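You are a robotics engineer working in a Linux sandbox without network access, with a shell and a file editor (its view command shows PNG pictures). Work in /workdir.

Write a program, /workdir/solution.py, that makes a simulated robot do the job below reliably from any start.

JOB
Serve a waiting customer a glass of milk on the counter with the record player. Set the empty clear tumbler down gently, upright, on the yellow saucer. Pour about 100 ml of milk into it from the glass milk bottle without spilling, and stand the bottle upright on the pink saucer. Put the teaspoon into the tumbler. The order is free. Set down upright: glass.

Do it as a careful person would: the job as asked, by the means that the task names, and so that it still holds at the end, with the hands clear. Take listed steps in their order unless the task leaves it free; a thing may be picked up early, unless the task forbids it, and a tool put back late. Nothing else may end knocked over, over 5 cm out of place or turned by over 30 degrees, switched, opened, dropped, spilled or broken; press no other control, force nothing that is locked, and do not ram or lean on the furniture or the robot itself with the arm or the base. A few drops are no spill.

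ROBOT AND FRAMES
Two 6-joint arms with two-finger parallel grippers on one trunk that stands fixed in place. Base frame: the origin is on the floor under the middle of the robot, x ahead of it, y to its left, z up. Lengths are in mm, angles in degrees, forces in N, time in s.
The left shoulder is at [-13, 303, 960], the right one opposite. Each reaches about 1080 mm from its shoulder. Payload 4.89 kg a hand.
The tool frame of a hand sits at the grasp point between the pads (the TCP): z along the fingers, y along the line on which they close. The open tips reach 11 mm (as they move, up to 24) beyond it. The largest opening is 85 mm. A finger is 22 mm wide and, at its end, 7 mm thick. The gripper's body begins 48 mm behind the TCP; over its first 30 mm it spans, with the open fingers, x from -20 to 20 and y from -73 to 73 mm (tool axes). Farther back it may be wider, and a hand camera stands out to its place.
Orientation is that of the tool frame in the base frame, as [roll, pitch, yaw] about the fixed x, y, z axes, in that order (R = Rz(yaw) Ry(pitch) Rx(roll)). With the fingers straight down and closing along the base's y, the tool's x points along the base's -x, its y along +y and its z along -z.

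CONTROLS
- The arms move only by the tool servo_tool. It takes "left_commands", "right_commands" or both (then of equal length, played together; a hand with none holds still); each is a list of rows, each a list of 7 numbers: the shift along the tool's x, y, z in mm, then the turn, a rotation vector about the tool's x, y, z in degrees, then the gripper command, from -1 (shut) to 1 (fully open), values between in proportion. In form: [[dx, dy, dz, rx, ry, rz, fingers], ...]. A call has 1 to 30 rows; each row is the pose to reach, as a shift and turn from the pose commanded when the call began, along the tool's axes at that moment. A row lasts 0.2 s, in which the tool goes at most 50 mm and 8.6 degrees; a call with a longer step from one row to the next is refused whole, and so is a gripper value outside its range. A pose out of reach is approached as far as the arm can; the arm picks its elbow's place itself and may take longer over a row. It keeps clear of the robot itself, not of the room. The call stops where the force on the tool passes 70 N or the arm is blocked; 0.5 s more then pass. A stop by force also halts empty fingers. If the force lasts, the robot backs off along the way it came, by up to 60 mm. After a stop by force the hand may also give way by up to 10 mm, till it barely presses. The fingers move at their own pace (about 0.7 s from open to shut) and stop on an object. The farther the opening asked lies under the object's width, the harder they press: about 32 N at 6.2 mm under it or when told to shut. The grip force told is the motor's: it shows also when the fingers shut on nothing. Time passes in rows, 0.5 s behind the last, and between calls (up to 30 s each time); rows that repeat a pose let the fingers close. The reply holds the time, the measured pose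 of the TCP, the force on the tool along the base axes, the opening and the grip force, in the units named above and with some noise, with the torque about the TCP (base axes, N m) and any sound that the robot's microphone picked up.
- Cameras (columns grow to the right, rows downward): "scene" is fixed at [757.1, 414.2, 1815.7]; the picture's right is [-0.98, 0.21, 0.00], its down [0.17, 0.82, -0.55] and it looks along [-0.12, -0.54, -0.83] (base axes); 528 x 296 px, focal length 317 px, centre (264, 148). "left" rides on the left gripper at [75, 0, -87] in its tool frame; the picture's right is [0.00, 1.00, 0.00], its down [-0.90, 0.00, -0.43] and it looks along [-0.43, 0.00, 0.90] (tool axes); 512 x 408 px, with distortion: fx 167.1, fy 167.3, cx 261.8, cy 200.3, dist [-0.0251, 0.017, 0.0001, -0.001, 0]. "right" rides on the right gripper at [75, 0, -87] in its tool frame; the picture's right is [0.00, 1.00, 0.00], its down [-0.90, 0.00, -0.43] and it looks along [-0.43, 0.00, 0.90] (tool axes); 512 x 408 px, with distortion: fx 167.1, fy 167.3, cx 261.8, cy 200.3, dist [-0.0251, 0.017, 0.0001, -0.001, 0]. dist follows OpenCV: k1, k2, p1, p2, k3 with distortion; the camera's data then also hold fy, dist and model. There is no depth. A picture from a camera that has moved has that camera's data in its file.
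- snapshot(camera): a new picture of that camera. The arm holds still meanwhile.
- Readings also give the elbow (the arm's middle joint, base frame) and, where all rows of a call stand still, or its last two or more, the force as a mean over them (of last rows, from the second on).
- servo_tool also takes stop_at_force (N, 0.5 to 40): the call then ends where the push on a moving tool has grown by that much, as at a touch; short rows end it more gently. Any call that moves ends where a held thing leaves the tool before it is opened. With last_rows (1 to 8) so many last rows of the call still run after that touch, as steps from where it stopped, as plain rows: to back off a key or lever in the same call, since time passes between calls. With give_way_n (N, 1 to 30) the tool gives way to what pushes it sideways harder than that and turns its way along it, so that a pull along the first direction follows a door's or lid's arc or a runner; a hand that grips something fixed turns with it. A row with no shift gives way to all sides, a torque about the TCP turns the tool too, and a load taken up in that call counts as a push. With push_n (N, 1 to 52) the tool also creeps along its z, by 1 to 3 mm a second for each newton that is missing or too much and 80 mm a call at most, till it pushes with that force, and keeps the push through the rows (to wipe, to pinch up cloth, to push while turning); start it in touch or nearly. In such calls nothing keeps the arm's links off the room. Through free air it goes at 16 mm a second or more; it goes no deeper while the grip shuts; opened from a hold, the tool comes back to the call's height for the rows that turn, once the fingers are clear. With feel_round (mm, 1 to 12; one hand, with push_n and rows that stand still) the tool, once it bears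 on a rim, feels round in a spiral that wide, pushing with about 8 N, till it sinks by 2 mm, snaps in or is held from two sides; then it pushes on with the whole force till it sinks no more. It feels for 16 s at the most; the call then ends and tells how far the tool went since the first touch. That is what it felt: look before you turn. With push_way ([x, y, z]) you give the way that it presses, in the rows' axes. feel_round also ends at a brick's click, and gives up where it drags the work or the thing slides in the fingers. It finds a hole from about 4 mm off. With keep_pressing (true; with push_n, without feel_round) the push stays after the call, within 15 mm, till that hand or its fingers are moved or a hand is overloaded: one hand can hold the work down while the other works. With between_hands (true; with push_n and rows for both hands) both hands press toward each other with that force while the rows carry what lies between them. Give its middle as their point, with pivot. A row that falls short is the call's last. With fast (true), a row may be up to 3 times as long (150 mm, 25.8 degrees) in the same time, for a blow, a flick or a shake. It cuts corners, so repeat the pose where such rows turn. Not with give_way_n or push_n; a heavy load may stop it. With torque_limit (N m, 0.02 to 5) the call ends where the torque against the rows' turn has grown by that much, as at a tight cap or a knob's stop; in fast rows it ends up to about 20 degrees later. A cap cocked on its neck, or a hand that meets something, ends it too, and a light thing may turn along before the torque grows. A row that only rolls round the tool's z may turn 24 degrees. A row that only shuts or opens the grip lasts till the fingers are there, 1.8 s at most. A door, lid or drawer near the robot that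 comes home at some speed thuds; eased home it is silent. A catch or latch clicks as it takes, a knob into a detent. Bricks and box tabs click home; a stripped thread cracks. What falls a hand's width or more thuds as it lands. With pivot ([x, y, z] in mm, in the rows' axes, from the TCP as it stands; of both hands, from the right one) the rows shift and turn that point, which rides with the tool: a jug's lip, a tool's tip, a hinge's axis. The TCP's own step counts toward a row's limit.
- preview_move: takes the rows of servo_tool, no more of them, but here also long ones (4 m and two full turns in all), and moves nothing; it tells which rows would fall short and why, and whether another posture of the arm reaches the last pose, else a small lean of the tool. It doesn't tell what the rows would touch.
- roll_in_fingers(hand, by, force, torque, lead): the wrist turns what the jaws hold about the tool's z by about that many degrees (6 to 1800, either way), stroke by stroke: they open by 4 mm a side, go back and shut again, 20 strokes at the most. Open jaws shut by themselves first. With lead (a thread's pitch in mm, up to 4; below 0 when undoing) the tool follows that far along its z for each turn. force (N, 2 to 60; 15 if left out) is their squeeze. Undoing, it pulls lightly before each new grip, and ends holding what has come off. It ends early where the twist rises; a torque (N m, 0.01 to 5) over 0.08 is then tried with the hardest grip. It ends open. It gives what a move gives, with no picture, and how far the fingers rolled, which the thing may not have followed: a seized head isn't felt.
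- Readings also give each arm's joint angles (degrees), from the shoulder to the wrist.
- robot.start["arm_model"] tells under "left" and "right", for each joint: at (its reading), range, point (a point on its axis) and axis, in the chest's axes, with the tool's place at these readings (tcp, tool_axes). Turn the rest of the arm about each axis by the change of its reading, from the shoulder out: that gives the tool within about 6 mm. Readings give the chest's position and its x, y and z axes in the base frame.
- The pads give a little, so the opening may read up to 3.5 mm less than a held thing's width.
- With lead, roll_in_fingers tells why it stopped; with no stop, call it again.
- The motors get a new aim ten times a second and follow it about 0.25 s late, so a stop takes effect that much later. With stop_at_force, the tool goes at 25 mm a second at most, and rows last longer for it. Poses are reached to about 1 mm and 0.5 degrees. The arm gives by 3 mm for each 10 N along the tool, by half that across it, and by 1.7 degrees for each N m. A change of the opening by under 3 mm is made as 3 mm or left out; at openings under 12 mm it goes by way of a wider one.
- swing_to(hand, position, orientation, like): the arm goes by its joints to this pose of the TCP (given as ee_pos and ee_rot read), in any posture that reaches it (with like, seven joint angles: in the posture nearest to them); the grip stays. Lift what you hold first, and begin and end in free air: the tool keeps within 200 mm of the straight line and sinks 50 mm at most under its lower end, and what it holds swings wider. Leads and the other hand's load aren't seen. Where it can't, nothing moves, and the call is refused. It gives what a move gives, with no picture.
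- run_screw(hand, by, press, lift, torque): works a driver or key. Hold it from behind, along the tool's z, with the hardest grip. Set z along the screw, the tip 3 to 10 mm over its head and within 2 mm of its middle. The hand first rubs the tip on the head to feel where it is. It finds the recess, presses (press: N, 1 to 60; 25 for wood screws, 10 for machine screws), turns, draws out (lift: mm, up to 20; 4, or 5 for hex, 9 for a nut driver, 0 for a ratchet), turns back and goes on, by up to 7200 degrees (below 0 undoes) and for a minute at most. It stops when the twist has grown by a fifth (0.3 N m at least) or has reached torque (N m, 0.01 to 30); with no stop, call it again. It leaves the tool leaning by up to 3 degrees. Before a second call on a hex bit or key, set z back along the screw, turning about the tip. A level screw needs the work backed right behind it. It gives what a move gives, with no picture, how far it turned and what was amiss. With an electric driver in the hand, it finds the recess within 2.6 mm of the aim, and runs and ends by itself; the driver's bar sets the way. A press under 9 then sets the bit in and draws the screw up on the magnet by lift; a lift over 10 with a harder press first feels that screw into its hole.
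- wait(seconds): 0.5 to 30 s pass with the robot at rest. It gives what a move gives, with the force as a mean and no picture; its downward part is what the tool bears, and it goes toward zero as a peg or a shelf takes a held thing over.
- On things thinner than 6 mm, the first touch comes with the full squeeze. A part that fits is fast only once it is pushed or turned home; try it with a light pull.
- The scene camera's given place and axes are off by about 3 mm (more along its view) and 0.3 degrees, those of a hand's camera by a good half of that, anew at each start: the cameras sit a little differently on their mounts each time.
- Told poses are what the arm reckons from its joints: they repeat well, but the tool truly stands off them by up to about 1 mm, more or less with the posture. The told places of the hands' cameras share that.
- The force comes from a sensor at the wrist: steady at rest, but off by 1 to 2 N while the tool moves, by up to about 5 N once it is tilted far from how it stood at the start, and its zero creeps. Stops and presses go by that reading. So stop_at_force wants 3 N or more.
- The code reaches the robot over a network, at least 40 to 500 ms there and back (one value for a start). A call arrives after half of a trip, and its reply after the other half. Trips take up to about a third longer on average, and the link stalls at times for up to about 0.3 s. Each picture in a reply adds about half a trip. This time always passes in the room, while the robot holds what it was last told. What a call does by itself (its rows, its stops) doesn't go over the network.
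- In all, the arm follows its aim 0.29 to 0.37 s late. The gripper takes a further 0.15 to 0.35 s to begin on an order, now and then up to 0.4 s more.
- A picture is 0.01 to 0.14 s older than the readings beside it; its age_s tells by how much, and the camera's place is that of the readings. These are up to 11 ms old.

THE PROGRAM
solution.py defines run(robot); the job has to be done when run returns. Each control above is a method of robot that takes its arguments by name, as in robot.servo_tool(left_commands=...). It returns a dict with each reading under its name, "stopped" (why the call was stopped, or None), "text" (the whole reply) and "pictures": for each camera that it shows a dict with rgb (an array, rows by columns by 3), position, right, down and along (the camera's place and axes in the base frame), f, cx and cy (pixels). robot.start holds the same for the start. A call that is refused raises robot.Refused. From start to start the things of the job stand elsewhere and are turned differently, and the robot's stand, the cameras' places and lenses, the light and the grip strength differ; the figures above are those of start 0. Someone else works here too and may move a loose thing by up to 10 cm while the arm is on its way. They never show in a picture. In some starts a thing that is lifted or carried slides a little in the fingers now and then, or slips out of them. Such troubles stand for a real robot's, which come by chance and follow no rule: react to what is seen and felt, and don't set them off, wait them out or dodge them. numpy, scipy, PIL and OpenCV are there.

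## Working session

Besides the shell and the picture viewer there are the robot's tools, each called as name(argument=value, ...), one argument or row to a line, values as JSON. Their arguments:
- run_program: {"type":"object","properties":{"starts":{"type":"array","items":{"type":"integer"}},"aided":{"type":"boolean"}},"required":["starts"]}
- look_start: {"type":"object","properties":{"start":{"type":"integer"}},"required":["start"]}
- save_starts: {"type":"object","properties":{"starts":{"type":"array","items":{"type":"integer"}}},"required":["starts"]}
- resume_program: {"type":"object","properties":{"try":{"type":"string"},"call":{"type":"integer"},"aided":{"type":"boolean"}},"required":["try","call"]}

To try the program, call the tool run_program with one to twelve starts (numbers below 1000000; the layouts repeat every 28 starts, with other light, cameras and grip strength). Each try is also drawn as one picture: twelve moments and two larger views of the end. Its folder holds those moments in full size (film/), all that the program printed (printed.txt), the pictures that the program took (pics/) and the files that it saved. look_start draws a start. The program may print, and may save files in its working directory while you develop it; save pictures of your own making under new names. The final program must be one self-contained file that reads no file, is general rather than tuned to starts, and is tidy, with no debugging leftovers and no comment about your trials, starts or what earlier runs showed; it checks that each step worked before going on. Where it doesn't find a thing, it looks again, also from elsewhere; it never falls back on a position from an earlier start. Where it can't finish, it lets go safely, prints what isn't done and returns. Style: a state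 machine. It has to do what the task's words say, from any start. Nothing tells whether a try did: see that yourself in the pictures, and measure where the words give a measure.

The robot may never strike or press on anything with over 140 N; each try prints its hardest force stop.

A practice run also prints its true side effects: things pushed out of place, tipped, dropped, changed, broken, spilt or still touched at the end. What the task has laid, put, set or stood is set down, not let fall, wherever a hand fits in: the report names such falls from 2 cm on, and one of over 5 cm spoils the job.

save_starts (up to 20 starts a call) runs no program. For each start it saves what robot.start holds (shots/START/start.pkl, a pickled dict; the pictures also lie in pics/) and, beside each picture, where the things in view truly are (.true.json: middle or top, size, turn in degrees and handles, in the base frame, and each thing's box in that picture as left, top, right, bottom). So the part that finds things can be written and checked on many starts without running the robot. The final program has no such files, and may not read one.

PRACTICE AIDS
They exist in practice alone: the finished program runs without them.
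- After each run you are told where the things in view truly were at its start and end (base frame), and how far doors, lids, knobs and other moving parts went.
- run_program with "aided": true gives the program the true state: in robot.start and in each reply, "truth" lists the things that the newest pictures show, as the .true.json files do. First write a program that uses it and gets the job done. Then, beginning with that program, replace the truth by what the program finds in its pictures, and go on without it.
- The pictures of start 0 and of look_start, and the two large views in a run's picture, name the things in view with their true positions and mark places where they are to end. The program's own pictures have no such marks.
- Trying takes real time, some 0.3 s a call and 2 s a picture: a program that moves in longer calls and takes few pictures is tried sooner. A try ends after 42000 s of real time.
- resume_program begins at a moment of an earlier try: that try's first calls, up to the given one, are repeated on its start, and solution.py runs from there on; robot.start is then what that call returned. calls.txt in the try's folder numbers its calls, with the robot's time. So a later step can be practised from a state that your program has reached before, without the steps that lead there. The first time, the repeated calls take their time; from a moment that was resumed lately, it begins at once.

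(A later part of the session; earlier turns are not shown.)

```bash
cd /workdir/dev; cat src/40_drive.py; sed -n 1,330p src/50_job.py
```

```text
# ---------------------------------------------------------------- driving the robot

class Setback(Exception):
    """A step didn't work as planned; the message says how."""


class Hand:
    """One arm with its gripper and its latest readings."""

    def __init__(self, robot, name):
        self.robot, self.name, self.reply = robot, name, robot.start
        self.command = 1.0
        self.camera_shift = np.zeros(3)

    def reading(self, key):
        return self.reply[f"{self.name}_{key}"]

    @property
    def pose(self):
        return Pose(np.array(self.reading("ee_pos"), float),
                    Rotation.from_euler("xyz", self.reading("ee_rot"), degrees=True).as_matrix())

    @property
    def posture(self):
        return WRIST_UNDER if self.reading("joint angles")[5] > 0 else WRIST_OVER

    @property
    def wound(self):
        return self.posture == WRIST_UNDER and abs(self.reading("joint angles")[6]) > 75

    @property
    def opening(self):
        return float(self.reading("grip_width"))

    def balls(self, own_camera=False):
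        """Balls around the whole arm; its own camera doesn't hide anything from itself."""
        tool = hand_balls(self.opening)[:-2 if own_camera else None]
        return np.vstack([carry(tool, *self.pose), solve_arm(self.name, *self.pose, self.posture)[2]])

    def play(self, poses, **options):
        """One call through some poses; returns why it stopped, if it did."""
        origin = self.pose
        rows = [[*(origin.R.T @ (p - origin.p)).tolist(),
                 *Rotation.from_matrix(origin.R.T @ R).as_rotvec(degrees=True).tolist(), self.command]
                for p, R in poses]
        self.reply = self.robot.servo_tool(**{f"{self.name}_commands": rows}, **options)
        return self.reply["stopped"]

    def move(self, *stops, step=36.0, swing=7.0):
        """Go straight from stop to stop."""
        poses = along([self.pose, *stops], step, swing)
        for first in range(0, len(poses), 29):
            stopped = self.play(poses[first:first + 29] + [poses[first:first + 29][-1]])
            if stopped:
                raise Setback(f"a move was stopped: {stopped}")
        if np.linalg.norm(self.pose.p - stops[-1].p) > 8:
            raise Setback("the arm fell short of its aim")

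    def feel_toward(self, goal, force, step=2.0):
        """Go slowly toward a pose; tells whether something was touched on the way."""
        poses = between(self.pose, goal, step, 2.0)
        return any(self.play(poses[first:first + 30], stop_at_force=force)
                   for first in range(0, len(poses), 30))

    def set_opening(self, width):
        self.command = float(np.clip(2 * width / FULL_OPENING - 1, -1, 1))
        self.play([self.pose])

    def swing(self, goal, posture):
        joints = solve_arm(self.name, *goal, posture)[0]
        self.reply = self.robot.swing_to(
            hand=self.name, position=goal.p.tolist(), like=np.insert(joints, 2, 0).tolist(),
            orientation=Rotation.from_matrix(goal.R).as_euler("xyz", degrees=True).tolist())
        if self.reply["stopped"] or self.posture != posture:
            raise Setback("the wrist didn't change its posture")

    def wait(self, seconds):
        self.reply = self.robot.wait(seconds=seconds)


# ---------------------------------------------------------------- the job

AIMED_ML, ENOUGH_ML = 100.0, 88.0
MOST_ML = 520.0                  # the bottle holds no more than this
GRIP_WIDTHS = {"glass": (62, 76), "bottle": (44, 83), "spoon": (1, 18)}
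# How far a load may have moved in the fingers (see slid) and still be worked with.
FIRM_HOLD = {"glass": (12, 10, 7), "bottle": (12, 10, 7), "spoon": (30, 10, 75)}
LOST_HOLD = (45.0, 0.0, 0.0)     # what is assumed of a held load that isn't recognised
PARKING = Pose(np.array([400.0, 390.0, 1270.0]), aim(-45, 50))
MOST_SETBACKS, MOST_TIPPINGS = 12, 7


class Job:
    """The state machine. Each state is a method that returns the next state, or None at the end.

    find_room -> survey -> choose -> take_glass -> place_glass -> choose
                                  -> take_bottle -> (pour ->) place_bottle -> choose
                                  -> take_spoon -> place_spoon -> choose
                                  -> finish
    A setback in any state leads to recover and a new survey; a setback there leads to let_go.
    After too many setbacks the machine ends, with empty hands.
    """

    def __init__(self, robot):
        self.robot = robot
        self.right, self.left = Hand(robot, "right"), Hand(robot, "left")
        self.counter = None
        self.things = {}             # what stands or lies on the counter, by name
        self.load = None             # what the right hand holds, as last seen
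        self.as_taken = None         # how it sat in the fingers when they shut
        self.taken_at = None         # where the hand was then
        self.slide = np.zeros(3)     # how it has moved in them since
        self.milk = 0.0              # ml in the glass
        self.full = None             # ml seen in the bottle when it was last taken
        self.kept = MOST_ML          # the most that it still holds, going by how far it was tipped
        self.spoon_in = False
        self.surveys = self.tippings = self.setbacks = 0

    def run(self):
        state = self.find_room
        while state:
            try:
                state = state()
            except (Setback, self.robot.Refused) as setback:
                print(f"{state.__name__}: {setback}")
                self.setbacks += 1
                ends = state in (self.find_room, self.finish, self.let_go)
                state = None if ends else self.let_go if state == self.recover else self.recover
        left_over = self.not_done()
        print("Not done: " + "; ".join(left_over) if left_over else f"Served, with {self.milk:.0f} ml of milk.")

    # ------------------------------------------------------------ what is known

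    def stands_on(self, name, saucer):
        return (name in self.things and saucer in self.things and not lies(self.things[name])
                and apart(self.things[name].p, self.things[saucer].p) < 14)

    def poured(self):
        return self.milk > ENOUGH_ML

    def holds(self):
        least, most = GRIP_WIDTHS[self.load.name] if self.load else (0, 0)
        return least < self.right.opening < most

    def not_done(self):
        steps = [(self.stands_on("glass", "yellow saucer"), "the tumbler isn't on the yellow saucer"),
                 (self.poured(), f"only {self.milk:.0f} ml of milk are poured"),
                 (self.stands_on("bottle", "pink saucer"), "the bottle isn't on the pink saucer"),
                 (self.spoon_in, "the teaspoon isn't in the tumbler"),
                 (not self.holds(), "the hand has found no safe place for what it holds")]
        return [text for done, text in steps if not done]

    def space(self):
        return Space(self.counter, self.things, "right", self.right.posture, self.right.opening, self.load)

    # ------------------------------------------------------------ looking

    def view(self, camera, picture):
        blockers = [hand.balls(own_camera=hand.name == camera) for hand in (self.right, self.left)]
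        if self.counter:
            blockers.append(self.counter.blockers())
        for hand in (self.right, self.left):
            if hand.name == camera:
                picture = {**picture, "position": picture["position"] + hand.pose.R @ hand.camera_shift}
        return View(picture, np.vstack(blockers))

    def look(self, *cameras):
        return [self.view(camera, self.robot.snapshot(camera=camera)["pictures"][camera])
                for camera in cameras]

    def find_again(self, name, views, weight=0.4):
        """Update a thing's place from new pictures; returns how far it was off.

        Where the old place and the new one agree, the new one counts with a given weight.
        """
        before = self.things[name]
        if name == "spoon":
            found = find_spoon(views, self.counter, middle_of(before))
        elif lies(before):
            found = find_fallen_glass(views, self.counter, before)
        else:
            found = find_round(name, views, self.counter, self.things, before.p, self.milk)
        if found is None:
            raise Setback(f"the {name} isn't where it was")
        off = max(apart(found.p, before.p), apart(middle_of(found), middle_of(before)))
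        self.things[name] = found if off > 8 else shifted(found, (1 - weight) * (before.p - found.p))
        return off

    def check_grip(self):
        if self.load and not self.holds():
            raise Setback(f"the {self.load.name} isn't in the hand")

    def see_load(self, view):
        """Update how the load sits in the fingers; returns how far its foot has moved.

        A bottle that hangs by its neck stays plumb and has no room to slide.
        """
        self.check_grip()
        if np.linalg.norm(self.as_taken.p) > NECK_HEIGHT:
            return 0.0
        slide = find_slide(self.as_taken, view, self.right.pose)
        self.slide = np.array(LOST_HOLD) if slide is None else slide
        places, turns = slid(self.as_taken, self.slide[None])
        before, self.load = self.load, self.load._replace(p=places[0], R=turns[0])
        return float(np.linalg.norm(self.load.p - before.p))

    def check_hold(self):
        if (np.abs(self.slide) > FIRM_HOLD[self.load.name]).any():
            raise Setback(f"the {self.load.name} has slid in the fingers")

    # ------------------------------------------------------------ moving

    def travel(self, goal):
        route = self.space().route(self.right.pose, goal)
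        if route is None:
            raise Setback("there is no free way")
        self.right.move(*route, step=20.0 if self.load else 42.0)
        self.check_grip()

    def first_reachable(self, options, pose_of=lambda option: option):
        space = self.space()
        for option in islice(options, 12):
            if space.route(self.right.pose, pose_of(option)):
                return option
        raise Setback("there is no room for the hand")

    def take_posture(self, posture):
        if self.right.posture != posture:
            self.travel(free_air(self.counter, self.right.posture))
            self.right.swing(free_air(self.counter, posture), posture)

    def rise_and_unwind(self):
        """Raise the hand, point its fingers down, and turn the wrist to the middle of its range."""
        high = turning_point(self.space(), self.right.pose)
        self.travel(high)
        self.right.move(unwound(high))
        self.check_grip()

    def wind_for(self, pose):
        """Go high over a place with the fingers down, and turn the wrist there as a pose needs it."""
        high = turning_point(self.space(), pose)
        self.travel(unwound(high))
        self.right.move(high)

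    def withdraw(self):
        """Open the empty hand, and draw it back and up, clear of whatever may stand about it."""
        self.right.set_opening(self.right.opening + 20)
        space, pose = self.space(), self.right.pose
        way_back = space.least(pose, backed(pose, 60)) > min(space.least(pose), LEAST_ROOM) - 2
        if way_back and pose.p[2] < TOP + 240:
            self.right.move(backed(pose, 60), step=14.0)
        if self.right.wound:
            self.rise_and_unwind()
        high = Pose(at(self.right.pose.p, max(self.right.pose.p[2], TOP + 270)), self.right.pose.R)
        self.travel(self.first_reachable(shifted(high, far * space.inward(high)) for far in (0, 60, 150, 280)))

    # ------------------------------------------------------------ taking and putting

    def line_up(self, name, plan):
        """Bring the open hand before a thing and look at it; returns the grasp that fits what is seen."""
        for _ in range(4):
            grasps = plan(self.counter, self.things)
            if not grasps:
                raise Setback(f"there is no room to grasp the {name}")
            self.take_posture(grasps[0].posture)
            self.right.set_opening(grasps[0].opening)
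            if lies(self.things[name]):
                self.wind_for(grasps[0].pose)
            grasp = self.first_reachable(grasps, lambda option: backed(option.pose, option.standoff))
            self.travel(backed(grasp.pose, grasp.standoff))
            relation = holding(name, self.things[name], grasp.pose)
            for _ in range(3):
                view, = self.look("right")
                off = self.find_again(name, [view], weight=1.0)
                if off > 12:
                    break
                if name == "bottle":
                    self.full = milk_in(name, view, self.things[name]) or self.full
                pose = tool_for(relation, self.things[name])
                self.right.move(backed(pose, grasp.standoff))
                if off < 4:
                    return pose
        raise Setback(f"the {name} doesn't stay in one place")

    def take(self, name, plan):
        pose = self.line_up(name, plan)
        if name == "spoon":
            self.right.move(backed(pose, 24), step=14.0)
            if not self.right.feel_toward(backed(pose, -6), 4.0):
                raise Setback("the fingers didn't reach the counter")
        elif self.right.feel_toward(pose, 9.0, step=5.0):
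            raise Setback(f"the fingers met something on their way round the {name}")
        self.right.set_opening(0)
        self.taken_at, self.slide = self.right.pose, np.zeros(3)
        thing = self.things.pop(name)
        self.load = self.as_taken = centred(holding(name, thing, self.taken_at))
        self.check_grip()
        self.right.move(lifted(self.right.pose), step=8.0)
        if lies(thing):
            self.rise_and_unwind()
        self.see_load(*self.look("right"))
        self.check_hold()

    def lower_until_touch(self, lowest):
        """Lower the hand until it is stopped twice at one height."""
        for attempt in range(5):
            height = self.right.pose.p[2]
            if not self.right.feel_toward(lowest, 4.0, step=1.6):
                break
            self.check_grip()
            if attempt and height - self.right.pose.p[2] < 1.2:
                return
        raise Setback(f"the {self.load.name} found nothing to rest on")

    def carry_over(self, feet):
        """Bring the load just over the first of some places where it can be stood; returns that place."""
        space, pose = self.space(), self.right.pose
        options = ((foot, shifted(goal, HOVER[self.load.name] * UP)) for foot in feet
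                   for goal in set_downs(space, pose, foot)[:12 if len(feet) == 1 else 3])
        foot, over = self.first_reachable(options, lambda option: option[1])
        self.travel(over)
        return foot

    def put_down(self, foot):
        """Stand the load, which hangs just over a place, there; let go and draw back."""
        name, goal = self.load.name, upright_at(self.load, self.right.pose, foot)
        self.right.move(shifted(goal, HOVER[name] * UP), step=8.0, swing=3.0)
        self.lower_until_touch(shifted(goal, -(10 + max(self.slide[0], 0)) * UP))
        if self.right.pose.p[2] > goal.p[2] + 10:
            self.see_load(*self.look("right"))
            if thing_at(self.load, self.right.pose).p[2] > foot[2] + 10:
                self.right.move(shifted(self.right.pose, 25 * UP), step=8.0)
                raise Setback(f"something is in the way under the {name}")
        self.right.set_opening(min(self.right.opening + 20, FULL_OPENING))
        self.things[name], self.load = standing(foot), None
        self.right.move(backed(self.right.pose, 75), step=15.0)

    def put_on(self, saucer):
        name = self.load.name
        for _ in range(5):
            self.carry_over([at(self.things[saucer].p, TOP + SEATS[name])])
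            views = self.look("right", "left", "scene")
            if max(self.see_load(views[0]), self.find_again(saucer, views)) < 6:
                break
        else:
            raise Setback(f"the {saucer} doesn't stay in one place")
        self.put_down(at(self.things[saucer].p, TOP + SEATS[name]))
        views = self.look("right", "left", "scene")
        self.find_again(saucer, views)
        self.find_again(name, views)
        if not self.stands_on(name, saucer):
            raise Setback(f"the {name} isn't in the middle of the {saucer}")

    def put_back(self):
        """Lay the spoon where it was taken, or stand another load on the nearest free place."""
        if self.load.name == "spoon":
            if self.right.pose.p[2] > TOP + 100:
                self.wind_for(self.taken_at)
                self.travel(backed(self.taken_at, 80))
            self.right.feel_toward(backed(self.taken_at, 1), 4.0, step=4.0)
            self.load = None
            return
        here = thing_at(self.load, self.right.pose).p
        feet = free_places(self.space()) or [at(thing_at(self.as_taken, self.taken_at).p, TOP)]
        for _ in range(3):
            foot = self.carry_over(sorted(feet, key=lambda foot: apart(foot, here)))
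            if self.see_load(*self.look("right")) < 6:
                break
        self.put_down(foot)

    def face_with_spoon(self):
        """Hold the spoon where the camera sees the glass beside it; returns the pose that stands it inside."""
        for _ in range(4):
            space, glass = self.space(), self.things["glass"]
            plans = ((goal, pose) for goal in spoon_insertions(space, glass)
                     for pose in spoon_viewpoints(space, glass, goal)[:2])
            goal, viewpoint = self.first_reachable(plans, lambda plan: plan[1])
            self.travel(viewpoint)
            view, = self.look("right")
            tip = thing_at(self.load, goal).p - glass.p
            moved = self.see_load(view)
            self.check_hold()
            if self.find_again("glass", [view]) > 8:
                raise Setback("the glass has been moved")
            if moved < 12:
                return shifted(goal, self.things["glass"].p + tip - thing_at(self.load, goal).p)
        raise Setback("the spoon doesn't keep still in the fingers")

    # ------------------------------------------------------------ pouring

    def face_glass(self):
        """Hold the bottle where the camera sees the glass beside it; returns the way to pour from there."""
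        for _ in range(4):
            plans = pour_plans(self.space(), self.things["glass"])
            pour, viewpoint = self.first_reachable(plans, lambda plan: plan[1])
            self.travel(viewpoint)
            view, = self.look("right")
            self.see_load(view)
            if self.find_again("glass", [view]) < 8:
                self.see_level(view)
                return pour
        raise Setback("the glass doesn't stay in one place")

    def see_level(self, view):
        """Update the ml in the glass from its level, once the bottle has been tipped over it."""
        seen = milk_in("glass", view, self.things["glass"]) if self.kept < MOST_ML else None
        if seen:
            self.milk = (seen + self.milk) / 2 if abs(seen - self.milk) < 20 else seen
```

```bash
cd /workdir/dev; sed -n 330,513p src/50_job.py; cat src/20_see.py
```

```text
            self.milk = (seen + self.milk) / 2 if abs(seen - self.milk) < 20 else seen

    def tip(self, pour, content):
        """Tip the bottle, which holds so many ml, over the glass until that has enough; right it again."""
        hand, glass, load = self.right, self.things["glass"], self.load

        def tilt_to(tilt, step, rise=0.0):
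            now = np.degrees(np.arccos(np.clip(thing_at(load, hand.pose).R[2, 2], -1, 1)))
            tilts = np.linspace(now, tilt, int(abs(tilt - now) / step) + 2)[1:]
            hand.move(*[shifted(pour_pose(load, glass, pour, each), rise * UP) for each in tilts], step=25.0)

        gauge = Gauge(self.milk + content, known=bool(self.full or self.milk))
        tilt = tilt_keeping(content + 2 * HOLDBACK_ML)
        try:
            tilt_to(tilt - 7, 4.0)
            self.see_load(*self.look("right"))
            self.check_hold()
            load, slide = self.load, self.slide[0]
            tilt_to(tilt, 1.0)
            while (last := tilt_keeping(gauge.total - AIMED_ML)) > tilt + 0.05:
                tilt = min(tilt + 0.6, last)
                self.kept = content = min(content, kept_at(tilt))
                tilt_to(tilt, 0.3)
                view, = self.look("right")
                gauge.update(view, glass, content)
                if gauge.known:
                    self.milk = max(gauge.total - content, 0.0)
                self.see_load(view)
                if abs(self.slide[0] - slide) > 10:
                    raise Setback("the bottle has slid in the fingers")
            hand.wait(5.0)
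            tilt_to(tilt - 12, 6.0)
            hand.wait(1.5)
        except Setback:
            tilt_to(0, 4.0, rise=50.0)
            raise
        tilt_to(0, 4.0)

    # ------------------------------------------------------------ states

    def find_room(self):
        pictures = self.robot.start["pictures"]
        for hand in (self.right, self.left):
            hand.camera_shift = camera_shift(self.view(hand.name, pictures[hand.name]), hand.pose)
        self.counter = find_counter([self.view(camera, picture) for camera, picture in pictures.items()])
        for yaw in (0, 30, -20):
            self.left.move(Pose(PARKING.p, turn(UP, yaw) @ PARKING.R))
            self.counter = self.counter or find_counter(self.look("right", "left", "scene"))
            if self.counter:
                return self.survey
        raise Setback("the counter isn't seen")

    def survey(self):
        self.take_posture(WRIST_UNDER)
        self.right.set_opening(FULL_OPENING)
        views, found = [], {}
        for pose in survey_poses(self.counter, self.surveys):
            if self.space().route(self.right.pose, pose):
                self.travel(pose)
                views += self.look("right")
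        if not self.surveys:
            self.counter = refine_counter(views, self.counter, 12, 1.5)
        self.surveys += 1
        views += self.look("left", "scene")
        for name in (*SAUCERS, "bottle", "glass"):
            toppled = name == "glass" and self.setbacks and find_fallen_glass(views, self.counter)
            self.milk = 0.0 if toppled else self.milk
            covered = name in SAUCERS and (self.stands_on("glass", name) or self.stands_on("bottle", name))
            near = self.things[name].p if covered else None
            found[name] = toppled or find_round(name, views, self.counter, found, near, self.milk)
            if found[name] is None:
                raise Setback(f"the {name} isn't seen")
            self.things[name] = found[name]
        spoon = None if self.spoon_in else find_spoon(views, self.counter)
        if spoon is None and not self.spoon_in:
            self.spoon_in = self.poured() and any(handle_shows(view, found["glass"]) for view in views)
            if not self.spoon_in:
                raise Setback("the spoon isn't seen")
        self.things["spoon"] = spoon or standing(found["glass"].p)
        return self.choose

    def choose(self):
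        if not self.stands_on("glass", "yellow saucer"):
            bottle_in_way = (not self.stands_on("bottle", "pink saucer")
                             and not glass_grasps(self.counter, self.things, WANTED_ROOM / 2))
            return self.take_bottle if bottle_in_way else self.take_glass
        if not (self.poured() and self.stands_on("bottle", "pink saucer")):
            return self.take_bottle
        return self.finish if self.spoon_in else self.take_spoon

    def take_glass(self):
        self.take("glass", glass_grasps)
        return self.place_glass

    def place_glass(self):
        self.put_on("yellow saucer")
        return self.choose

    def take_bottle(self):
        to_pour = self.stands_on("glass", "yellow saucer") and not self.poured()
        by_body = to_pour and (self.stands_on("bottle", "pink saucer")
                               or body_grasps(self.counter, self.things, WANTED_ROOM / 2))
        self.take("bottle", body_grasps if by_body else neck_grasps)
        return self.pour if by_body else self.place_bottle

    def pour(self):
        pour, viewpoint = self.face_glass(), self.right.pose
        if self.poured():
            return self.place_bottle
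        self.check_hold()
        content = min(self.kept, self.full or MOST_ML)
        self.tippings += 1
        if self.tippings > MOST_TIPPINGS or content < AIMED_ML - self.milk + HOLDBACK_ML:
            self.setbacks = MOST_SETBACKS
            raise Setback("the bottle doesn't give enough milk")
        self.tip(pour, content)
        self.travel(viewpoint)
        view, = self.look("right")
        self.see_load(view)
        self.see_level(view)
        return self.place_bottle if self.poured() else self.pour

    def place_bottle(self):
        self.put_on("pink saucer")
        return self.choose

    def take_spoon(self):
        self.take("spoon", spoon_grasps)
        return self.place_spoon

    def place_spoon(self):
        goal = self.face_with_spoon()
        over = over_glass(self.load, self.things["glass"], goal)
        self.right.move(Pose(at(self.right.pose.p, over.p[2]), goal.R), over, step=25.0)
        self.check_grip()
        self.right.feel_toward(shifted(goal, -3 * UP), 3.0, step=4.0)
        if self.holds() and self.right.pose.p[2] > goal.p[2] + 15:
            self.right.move(over, step=12.0)
            raise Setback("the spoon was stopped over the bottom of the glass")
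        self.right.set_opening(30.0)
        self.things["spoon"], self.load = standing(self.things["glass"].p), None
        self.right.move(backed(self.right.pose, 70), step=14.0)
        return self.check_spoon

    def check_spoon(self):
        pose = self.right.pose
        for rise, aside in ((0, 0), (30, 45), (30, -45)):
            if rise:
                self.travel(shifted(backed(pose, 15), rise * UP + aside * pose.R[:, 1]))
            self.spoon_in = handle_shows(*self.look("right"), self.things["glass"])
            if self.spoon_in:
                return self.choose
        raise Setback("the spoon isn't seen in the glass")

    def recover(self):
        if self.holds():
            self.put_back()
        self.load = None
        self.withdraw()
        return self.survey if self.setbacks < MOST_SETBACKS else None

    def let_go(self):
        """With no way planned, lower the load where it is and feel the way back from it."""
        hand = self.right
        if self.holds():
            held = thing_at(self.load, hand.pose)
            if not self.counter.bare(held.p, 45):
                raise Setback(f"there is no free counter under the {self.load.name}")
            if self.load.name != "spoon":
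                hand.feel_toward(upright_at(self.load, hand.pose, held.p), 9.0, step=5.0)
            hand.feel_toward(Pose(at(hand.pose.p, TOP), hand.pose.R), 4.0, step=3.0)
            hand.set_opening(hand.opening + 20)
        self.load = None
        hand.feel_toward(backed(hand.pose, 70), 9.0, step=5.0)
        hand.feel_toward(Pose(at(hand.pose.p, TOP + 270), hand.pose.R), 9.0, step=5.0)
        return self.survey if self.setbacks < MOST_SETBACKS else None

    def finish(self):
        self.withdraw()
        return None


def run(robot):
    Job(robot).run()


# ---------------------------------------------------------------- seeing round things

MOST_SHIFT = 160.0               # how far from its last place a thing is looked for
ON_SAUCER = 25.0                 # within this of its middle, a saucer shows all round the bottle's foot
LEAST_SCORES = {"glass": 0.85, "bottle": 0.7, "spoon": 0.5, "yellow saucer": 0.75, "pink saucer": 0.75,
                "fallen glass": 1.25, "held glass": 0.42, "held bottle": 0.55, "held spoon": 0.37,
                "milk in glass": 0.34, "milk in bottle": 0.29, "rising milk": 0.55, "spoon in glass": 0.2}


def sure(what, score, share=1.0):
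    return score > share * LEAST_SCORES[what]


class Outline:
    """The curves by which a round thing shows in a view, for many poses of it at once."""

    def __init__(self, name, view, feet, axes):
        self.name, self.feet = name, feet[:, None]
        self.axes = np.broadcast_to(axes, feet.shape)[:, None]
        offset = view.eye - self.feet
        self.eye_height = (offset * self.axes).sum(-1)
        level = offset - self.eye_height[..., None] * self.axes
        self.eye_distance = np.linalg.norm(level, axis=-1)
        self.frames = np.concatenate([unit(level), np.cross(self.axes, unit(level)), self.axes], 1)

    def points(self, angles, heights, inset=0.0):
        """Points on the wall; the angles count round the axis from the camera's side."""
        radii = radius_of(self.name, heights) - inset
        own = np.broadcast_arrays(radii * np.cos(angles), radii * np.sin(angles), heights)
        return self.feet + np.stack(own, -1) @ self.frames

    def grazing(self, heights):
        """The angles at which the wall is seen edge on."""
        slopes = radius_of(self.name, heights + 0.5) - radius_of(self.name, heights - 0.5)
        reach = radius_of(self.name, heights) + slopes * (self.eye_height - heights)
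        return np.arccos(np.clip(reach / self.eye_distance, -0.95, 0.95))

    def sides(self, low, high, count, inset=0.0):
        heights = np.linspace(low, high, count)
        return [self.points(sign * self.grazing(h), h, inset) for sign, h in ((1, heights), (-1, heights[::-1]))]

    def near_arc(self, height, count, inset=0.0):
        return self.points(self.grazing(height) * np.linspace(-0.9, 0.9, count), height, inset)

    def far_arc(self, height, count, inset=0.0):
        return self.points(np.pi + (np.pi - self.grazing(height)) * np.linspace(-0.9, 0.9, count),
                           height, inset)


def milk_edge(name, view, feet, axes, levels, count=64):
    """How surely the edge of the milk's surface shows in a glass or bottle at each pose or level."""
    levels = np.reshape(levels, (-1, 1))
    shape = Outline(name, view, feet + levels * (axes - UP), UP)
    pixels, across, visible = trace(view, shape.points(np.linspace(-3.1, 3.1, count), levels, WALLS[name]))
    edge = (sample(milk_slope(view), pixels) * across).sum(-1) * visible
    return edge.sum(1) / np.maximum(visible.sum(1), 0.62 * count)


def milk_in(name, view, thing):
    """The ml of milk that are seen in the glass or the bottle; None if no surface is seen."""
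    levels = np.arange(FLOORS[name] + 2, 0.7 * PROFILES[name][-1][0], 0.25)
    scores = milk_edge(name, view, thing.p, thing.R[:, 2], levels)
    ml = float(ml_up_to(name, levels[scores.argmax()]))
    return ml if sure(f"milk in {name}", scores.max()) else None


class Gauge:
    """Tells the ml in the glass and the bottle together, from the level that rises during a pour.

    That total stays the same, so each picture adds to the evidence of the earlier ones.
    """

    def __init__(self, total, known):
        self.total, self.known = total, known
        self.totals = np.arange(0, total + 70)
        self.evidence = np.zeros(len(self.totals))

    def update(self, view, glass, in_bottle):
        amounts = self.totals - in_bottle - EBB_ML
        edges = milk_edge("glass", view, glass.p, UP, level_of("glass", amounts))
        self.evidence = 0.75 * self.evidence + edges * (amounts > 20) * (amounts < 200)
        if sure("rising milk", self.evidence.max()):
            self.total, self.known = float(self.totals[self.evidence.argmax()]), True


def likeness(name, view, feet, axes, milk=0.0):
    """How much the view looks like having a round thing at each pose: about 1 if so, 0 if not."""
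    shape = Outline(name, view, feet, axes)
    if name in SAUCERS:
        rim = shape.points(np.linspace(-3, 3, 24), SAUCER_HEIGHT)
        return bluer(view, rim) * (1.8 if name == "pink saucer" else -1.8)
    if name == "glass":
        curves = [*shape.sides(8, 84, 7), shape.near_arc(GLASS_HEIGHT, 11, 1), shape.far_arc(GLASS_HEIGHT, 11, 1),
                  shape.near_arc(0, 7), shape.far_arc(FLOORS[name], 7, 2)]
        score = np.array([1.3, 1.3, 1.5, 1.5, 1, 1]) @ [lines(view, curve) for curve in curves]
        return score + 1.2 * milk_edge(name, view, feet, axes, level_of(name, milk), 32) if milk else score
    curves = [*shape.sides(5, 114, 8, 0.5), *shape.sides(124, 172, 6, 0.5),
              shape.far_arc(BOTTLE_HEIGHT, 8, 0.5), shape.near_arc(0, 8, 2)]
    return sum(0.3 * bluer(view, curve) + 0.6 * lines(view, curve) for curve in curves)


def bottle_foot(view, feet, axes):
    """How well the edges at the bottle's foot fit; they tell best how far away it stands."""
    shape = Outline("bottle", view, feet, axes)
    foot, floor = shape.near_arc(0, 12, 2), shape.near_arc(FLOORS["bottle"], 12, WALLS["bottle"])
    return 3 * lines(view, foot) + bluer(view, foot) + 2 * lines(view, floor)


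def bottle_on_pink(view, feet, axes):
    """How well the bottle's lower sides fit in front of the pink saucer, which is bluer than milk."""
    sides = Outline("bottle", view, feet, axes).sides(5, 50, 8, 0.5)
    return sum(lines(view, side) - 0.7 * bluer(view, side) for side in sides)


def search_area(counter, near, step, reach=MOST_SHIFT):
    """Points on the counter top: about a place where a thing was, or wherever things may stand."""
    if near is None:
        return counter.to_base(grid(np.arange(-20, DEPTH, step), np.arange(-720, 230, step), TOP))
    offsets = np.arange(-reach, reach + 1, step)
    return at(near, 0) + grid(offsets, offsets, TOP) @ counter.R.T


def find_round(name, views, counter, things, near=None, milk=0.0):
    """The pose of a saucer, the glass or the bottle on the counter; None if it isn't seen.

    It takes less to be believed close to where it was than at another place, and less for
    the bottle in the middle of its saucer, where it settles, than beside that.
    """
    def score(places, exactly=False):
        feet, axes = resting(name, places, things)

        def seen(cue):
            return sum(cue(view, feet, axes) for view in views) / np.sqrt(len(views))

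        total = seen(partial(likeness, name, milk=milk))
        if name == "bottle":
            off_middle = np.linalg.norm(places - things["pink saucer"].p[:2], axis=1)
            total += (off_middle < ON_SAUCER) * (seen(bottle_on_pink) + 0.25 * np.exp(-(off_middle / 5) ** 2))
        return total + seen(bottle_foot) if exactly else total

    def best_about(place, **options):
        places = search_area(counter, place, 1, 8).reshape(-1, 3)[:, :2]
        return best_of(partial(score, **options), places, [0.5] * 2, 1)

    step = 4.0 if name in SAUCERS else 3.0 if near is None else 2.0
    places = search_area(counter, near, step).reshape(-1, 3)
    places = places[counter.bare(places, 20), :2]
    for other in {"glass", "bottle"} & set(things) - {name} if name not in SAUCERS else ():
        places = places[np.linalg.norm(places - things[other].p[:2], axis=1) > 60]
    place, best = best_of(score, places, [step / 2] * 2)
    share = 1.0
    if near is not None and (close_by := best_about(near))[1] > best - 0.25:
        (place, best), share = close_by, 0.62
    if name == "bottle" and apart(place, things["pink saucer"].p) > ON_SAUCER:
        place, _ = best_about(place, exactly=True)
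    feet, axes = resting(name, place[None], things)
    return standing(feet[0], axes[0]) if sure(name, best, share) else None


def find_fallen_glass(views, counter, before=None):
    """The pose of the glass on its side, anywhere or close to where it lay; None if it isn't seen so."""
    def score(places):
        return sum(likeness("glass", view, *fallen(places)) for view in views) / np.sqrt(len(views))

    points, yaws, share = search_area(counter, None, 6), np.arange(0, 360, 15), 1.0
    if before:
        points = search_area(counter, before.p + GLASS_HEIGHT / 2 * before.R[:, 2], 2, 24)
        yaws, share = bearing(before.R[:, 2]) + np.arange(-12, 13, 4), 0.45
    places = np.array([[x, y, yaw] for x, y, _ in points[counter.bare(points, 0)] for yaw in yaws])
    place, best = best_of(score, places, [3, 3, 6], 12)
    feet, _ = fallen(place[None])
    return Pose(feet[0], aim(place[2], -GLASS_TAPER)) if sure("fallen glass", best, share) else None


# ---------------------------------------------------------------- seeing the spoon

# Half widths along the spoon, from the tip of the bowl.
BOWL = np.array([[0.5, 3, 7, 12, 18, 24, 30, 35, 39, 42.5], [4, 6.8, 9.5, 12, 13.7, 14, 13.3, 11.5, 8.7, 4.3]])
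HANDLE = np.array([[42.5, SPOON_LENGTH], [2.0, 4.5]])


def spoon_template(yaw, step):
    """Weights that favour a spoon, with its handle along yaw, and bare counter all round it."""
    offsets = np.arange(-84, 85, step)
    points = grid(offsets, offsets, 0) @ turn(UP, yaw)
    weights = 0
    for widths in (BOWL, HANDLE):
        part = np.abs(points[..., 1]) < np.interp(points[..., 0] + SPOON_LENGTH / 2, *widths, 0, 0)
        inside = blur(part.astype(np.float32), 1.2 / step)
        around = np.clip(4 * blur(part.astype(np.float32), 5 / step), 0, 1) * (1 - inside)
        weights = weights + (inside / inside.sum() - around / around.sum())
    return weights.astype(np.float32)


def find_spoon(views, counter, near=None):
    """The pose of the spoon that lies on the counter; None if it isn't seen."""
    step = 2.0
    points = search_area(counter, near, step, MOST_SHIFT + SPOON_LENGTH / 4) + 6 * UP
    bare = counter.bare(points, 3)
    total, count = np.zeros((2,) + bare.shape, np.float32)
    for view in views:
        blue, visible = view.read(blueness(view), points)
        if (visible & bare).sum() > 500:
            levels = np.clip((blue - np.median(blue[visible & bare])) * 200 + 100, 0, 255).astype(np.uint8)
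            levels[~(visible & bare)] = 100
            above = levels.astype(np.float32) - cv2.medianBlur(levels, 31)
            weight = (visible & bare) / ((points - view.eye) ** 2).sum(-1)
            total, count = total + weight * np.clip(above / 30, -0.3, 1), count + weight
    steel = (total / (count + 1e-9)).astype(np.float32)
    best = (-np.inf,)
    for yaw in np.arange(0, 360, 3.0):
        fit = cv2.filter2D(steel, -1, spoon_template(yaw, step), borderType=cv2.BORDER_CONSTANT)
        best = max(best, (fit.max(), fit.argmax(), yaw))
    spoon = lying(points.reshape(-1, 3)[best[1]], counter.yaw + best[2])
    return spoon if sure("spoon", best[0]) else None


@per_view
def tone(view):
    return np.dstack([np.log(blur(view.rgb.mean(2), 0.7) + 25), 2 * blueness(view)])


def handle_shows(view, glass):
    """Whether a spoon's handle is seen to lean in the glass and to stand out over its rim."""
    lengths = np.linspace(50, 134, 22)

    def differ(a, b):
        return np.linalg.norm(a - b, axis=-1)

    def score(leanings):
        ways = Rotation.from_rotvec(np.radians(leanings[:, :1]) * UP).apply([1, 0, 0])
        tips = glass.p + 8 * UP - leanings[:, 1:2] * ways + leanings[:, 2:] * np.cross(UP, ways)
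        axes = unit(glass.p + GLASS_HEIGHT * UP + 32 * ways - tips)[:, None]
        middle = tips[:, None] + lengths[:, None] * axes
        aside = unit(np.cross(axes, middle - view.eye)) * (np.interp(lengths, *HANDLE) + 2.5)[:, None]
        (own, visible), (left, _), (right, _) = (view.read(tone(view), middle + k * aside) for k in (0, 1, -1))
        streak = np.clip(differ(own, left) + differ(own, right) - 1.5 * differ(left, right), -0.1, 0.6) * visible
        span = differ(view.project(middle[:, 0])[0], view.project(middle[:, -1])[0])
        return streak.reshape(len(tips), 2, -1).mean(2).min(1) * np.minimum(1, span / 40)

    leanings = combinations(np.arange(0, 360, 2.0), np.arange(4, 30, 3), np.arange(-12, 13, 3))
    return sure("spoon in glass", best_of(score, leanings, [1, 1.5, 1.5])[1])


# ---------------------------------------------------------------- seeing what the hand holds

@per_view
def glitter(view):
    """Near 1 where the brightness changes as quickly as on polished steel, near 0 where it is even."""
    change = np.hypot(*np.gradient(tone(view)[..., 0]))
    return blur(change / (change + 0.045), 1.2)


def bowl_outlines(grown):
    """The spoon's bowl as the hand's camera sees it: face on, or edge on to either side."""
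    lengths = BOWL[0] + grown * (BOWL[0] / BOWL[0].mean() - 1)
    hollow = np.interp(BOWL[0], [0, 30, 43], [9.5, 6, 3])
    back = np.interp(BOWL[0], [0, 8, 20, 33, 43], [11.5, 14, 13.5, 10, 4])
    return [np.column_stack([np.full(2 * len(lengths), -5.0), aside + np.r_[left[::-1] + grown, right - grown],
                             np.r_[lengths[::-1], lengths]])
            for left, right in ((BOWL[1], -BOWL[1]), (back, hollow), (-hollow, -back)) for aside in (-1.5, 0, 1.5)]


def bowl_likeness(view, places, turns):
    """How much the view looks like having the spoon's glittering bowl at each pose."""
    def placed(outline):
        return places[:, None] + outline @ turns.transpose(0, 2, 1)

    def glitters(outline):
        return view.read(glitter(view), placed(outline))[0].mean(1)

    return np.max([2 * lines(view, placed(edge)) + 1.5 * (glitters(inside) - glitters(outside))
                   for edge, inside, outside in zip(*map(bowl_outlines, (0, -2, 2.5)))], 0)


def held_likeness(name, view, places, turns):
    """How much the hand camera's view looks like having the held thing at each pose."""
    if name == "spoon":
        return bowl_likeness(view, places, turns)
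    shape = Outline(name, view, places, turns[:, :, 2])
    if name == "glass":
        curves = [*shape.sides(5, 80, 12), shape.near_arc(91, 15, 1.3), shape.far_arc(91, 15, 1.5),
                  shape.far_arc(FLOORS[name], 11, 1.7), shape.near_arc(2.7, 11)]
        return sum(lines(view, curve) for curve in curves) + 0.15 * bluer(view, shape.near_arc(0, 11))
    shoulder, neck = shape.sides(122, 158, 12), shape.sides(161, 174, 6)
    lip = [shape.near_arc(BOTTLE_HEIGHT, 15, 0.5), shape.far_arc(BOTTLE_HEIGHT, 15, 1)]
    parts = [(0.4, shape.sides(50, 90, 8)), (0.6, shape.sides(95, 117, 6)), (1.2, shoulder), (1.0, neck),
             (1.0, lip), (0.3, shape.sides(122, 158, 12, 3.5)), (1.0, shape.sides(161, 174, 6, 3.3))]
    return (sum(weight * lines(view, curve) for weight, curves in parts for curve in curves)
            + 0.1 * sum(bluer(view, curve) for curve in shoulder + neck)
            + 0.4 * np.maximum(-bluer(view, lip[0]), bluer(view, lip[1])))


def find_slide(load, view, pose):
    """How the load has moved in the fingers (see slid); None if it isn't recognised.

    The spoon swivels easily; a round thing hardly leans unless it has slid down as well.
    """
    def score(moves):
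        places, turns = slid(load, moves)
        usual = [3, 2.5, 1.5] + np.maximum(moves[:, :1], 0) * [0, 0.1, 0.25]
        doubt = np.log1p((moves / usual) ** 2) @ weights
        return held_likeness(load.name, view, pose.p + places @ pose.R.T, pose.R @ turns) - doubt

    if load.name == "spoon":
        weights = [0.045, 0.2, 0.012]
        moves = combinations(np.arange(-15, 30, 1.5), [0], np.arange(-70, 12, 1.5))
    else:
        weights = [0.015, 0.2, 0.1]
        moves = combinations(np.arange(-6, 50, 1.5), np.arange(-12, 17, 2), np.arange(-15, 15.1, 1.5))
    move, best = best_of(score, moves, [0.75, 1, 0.75], 6)
    return move if sure(f"held {load.name}", best) else None
```

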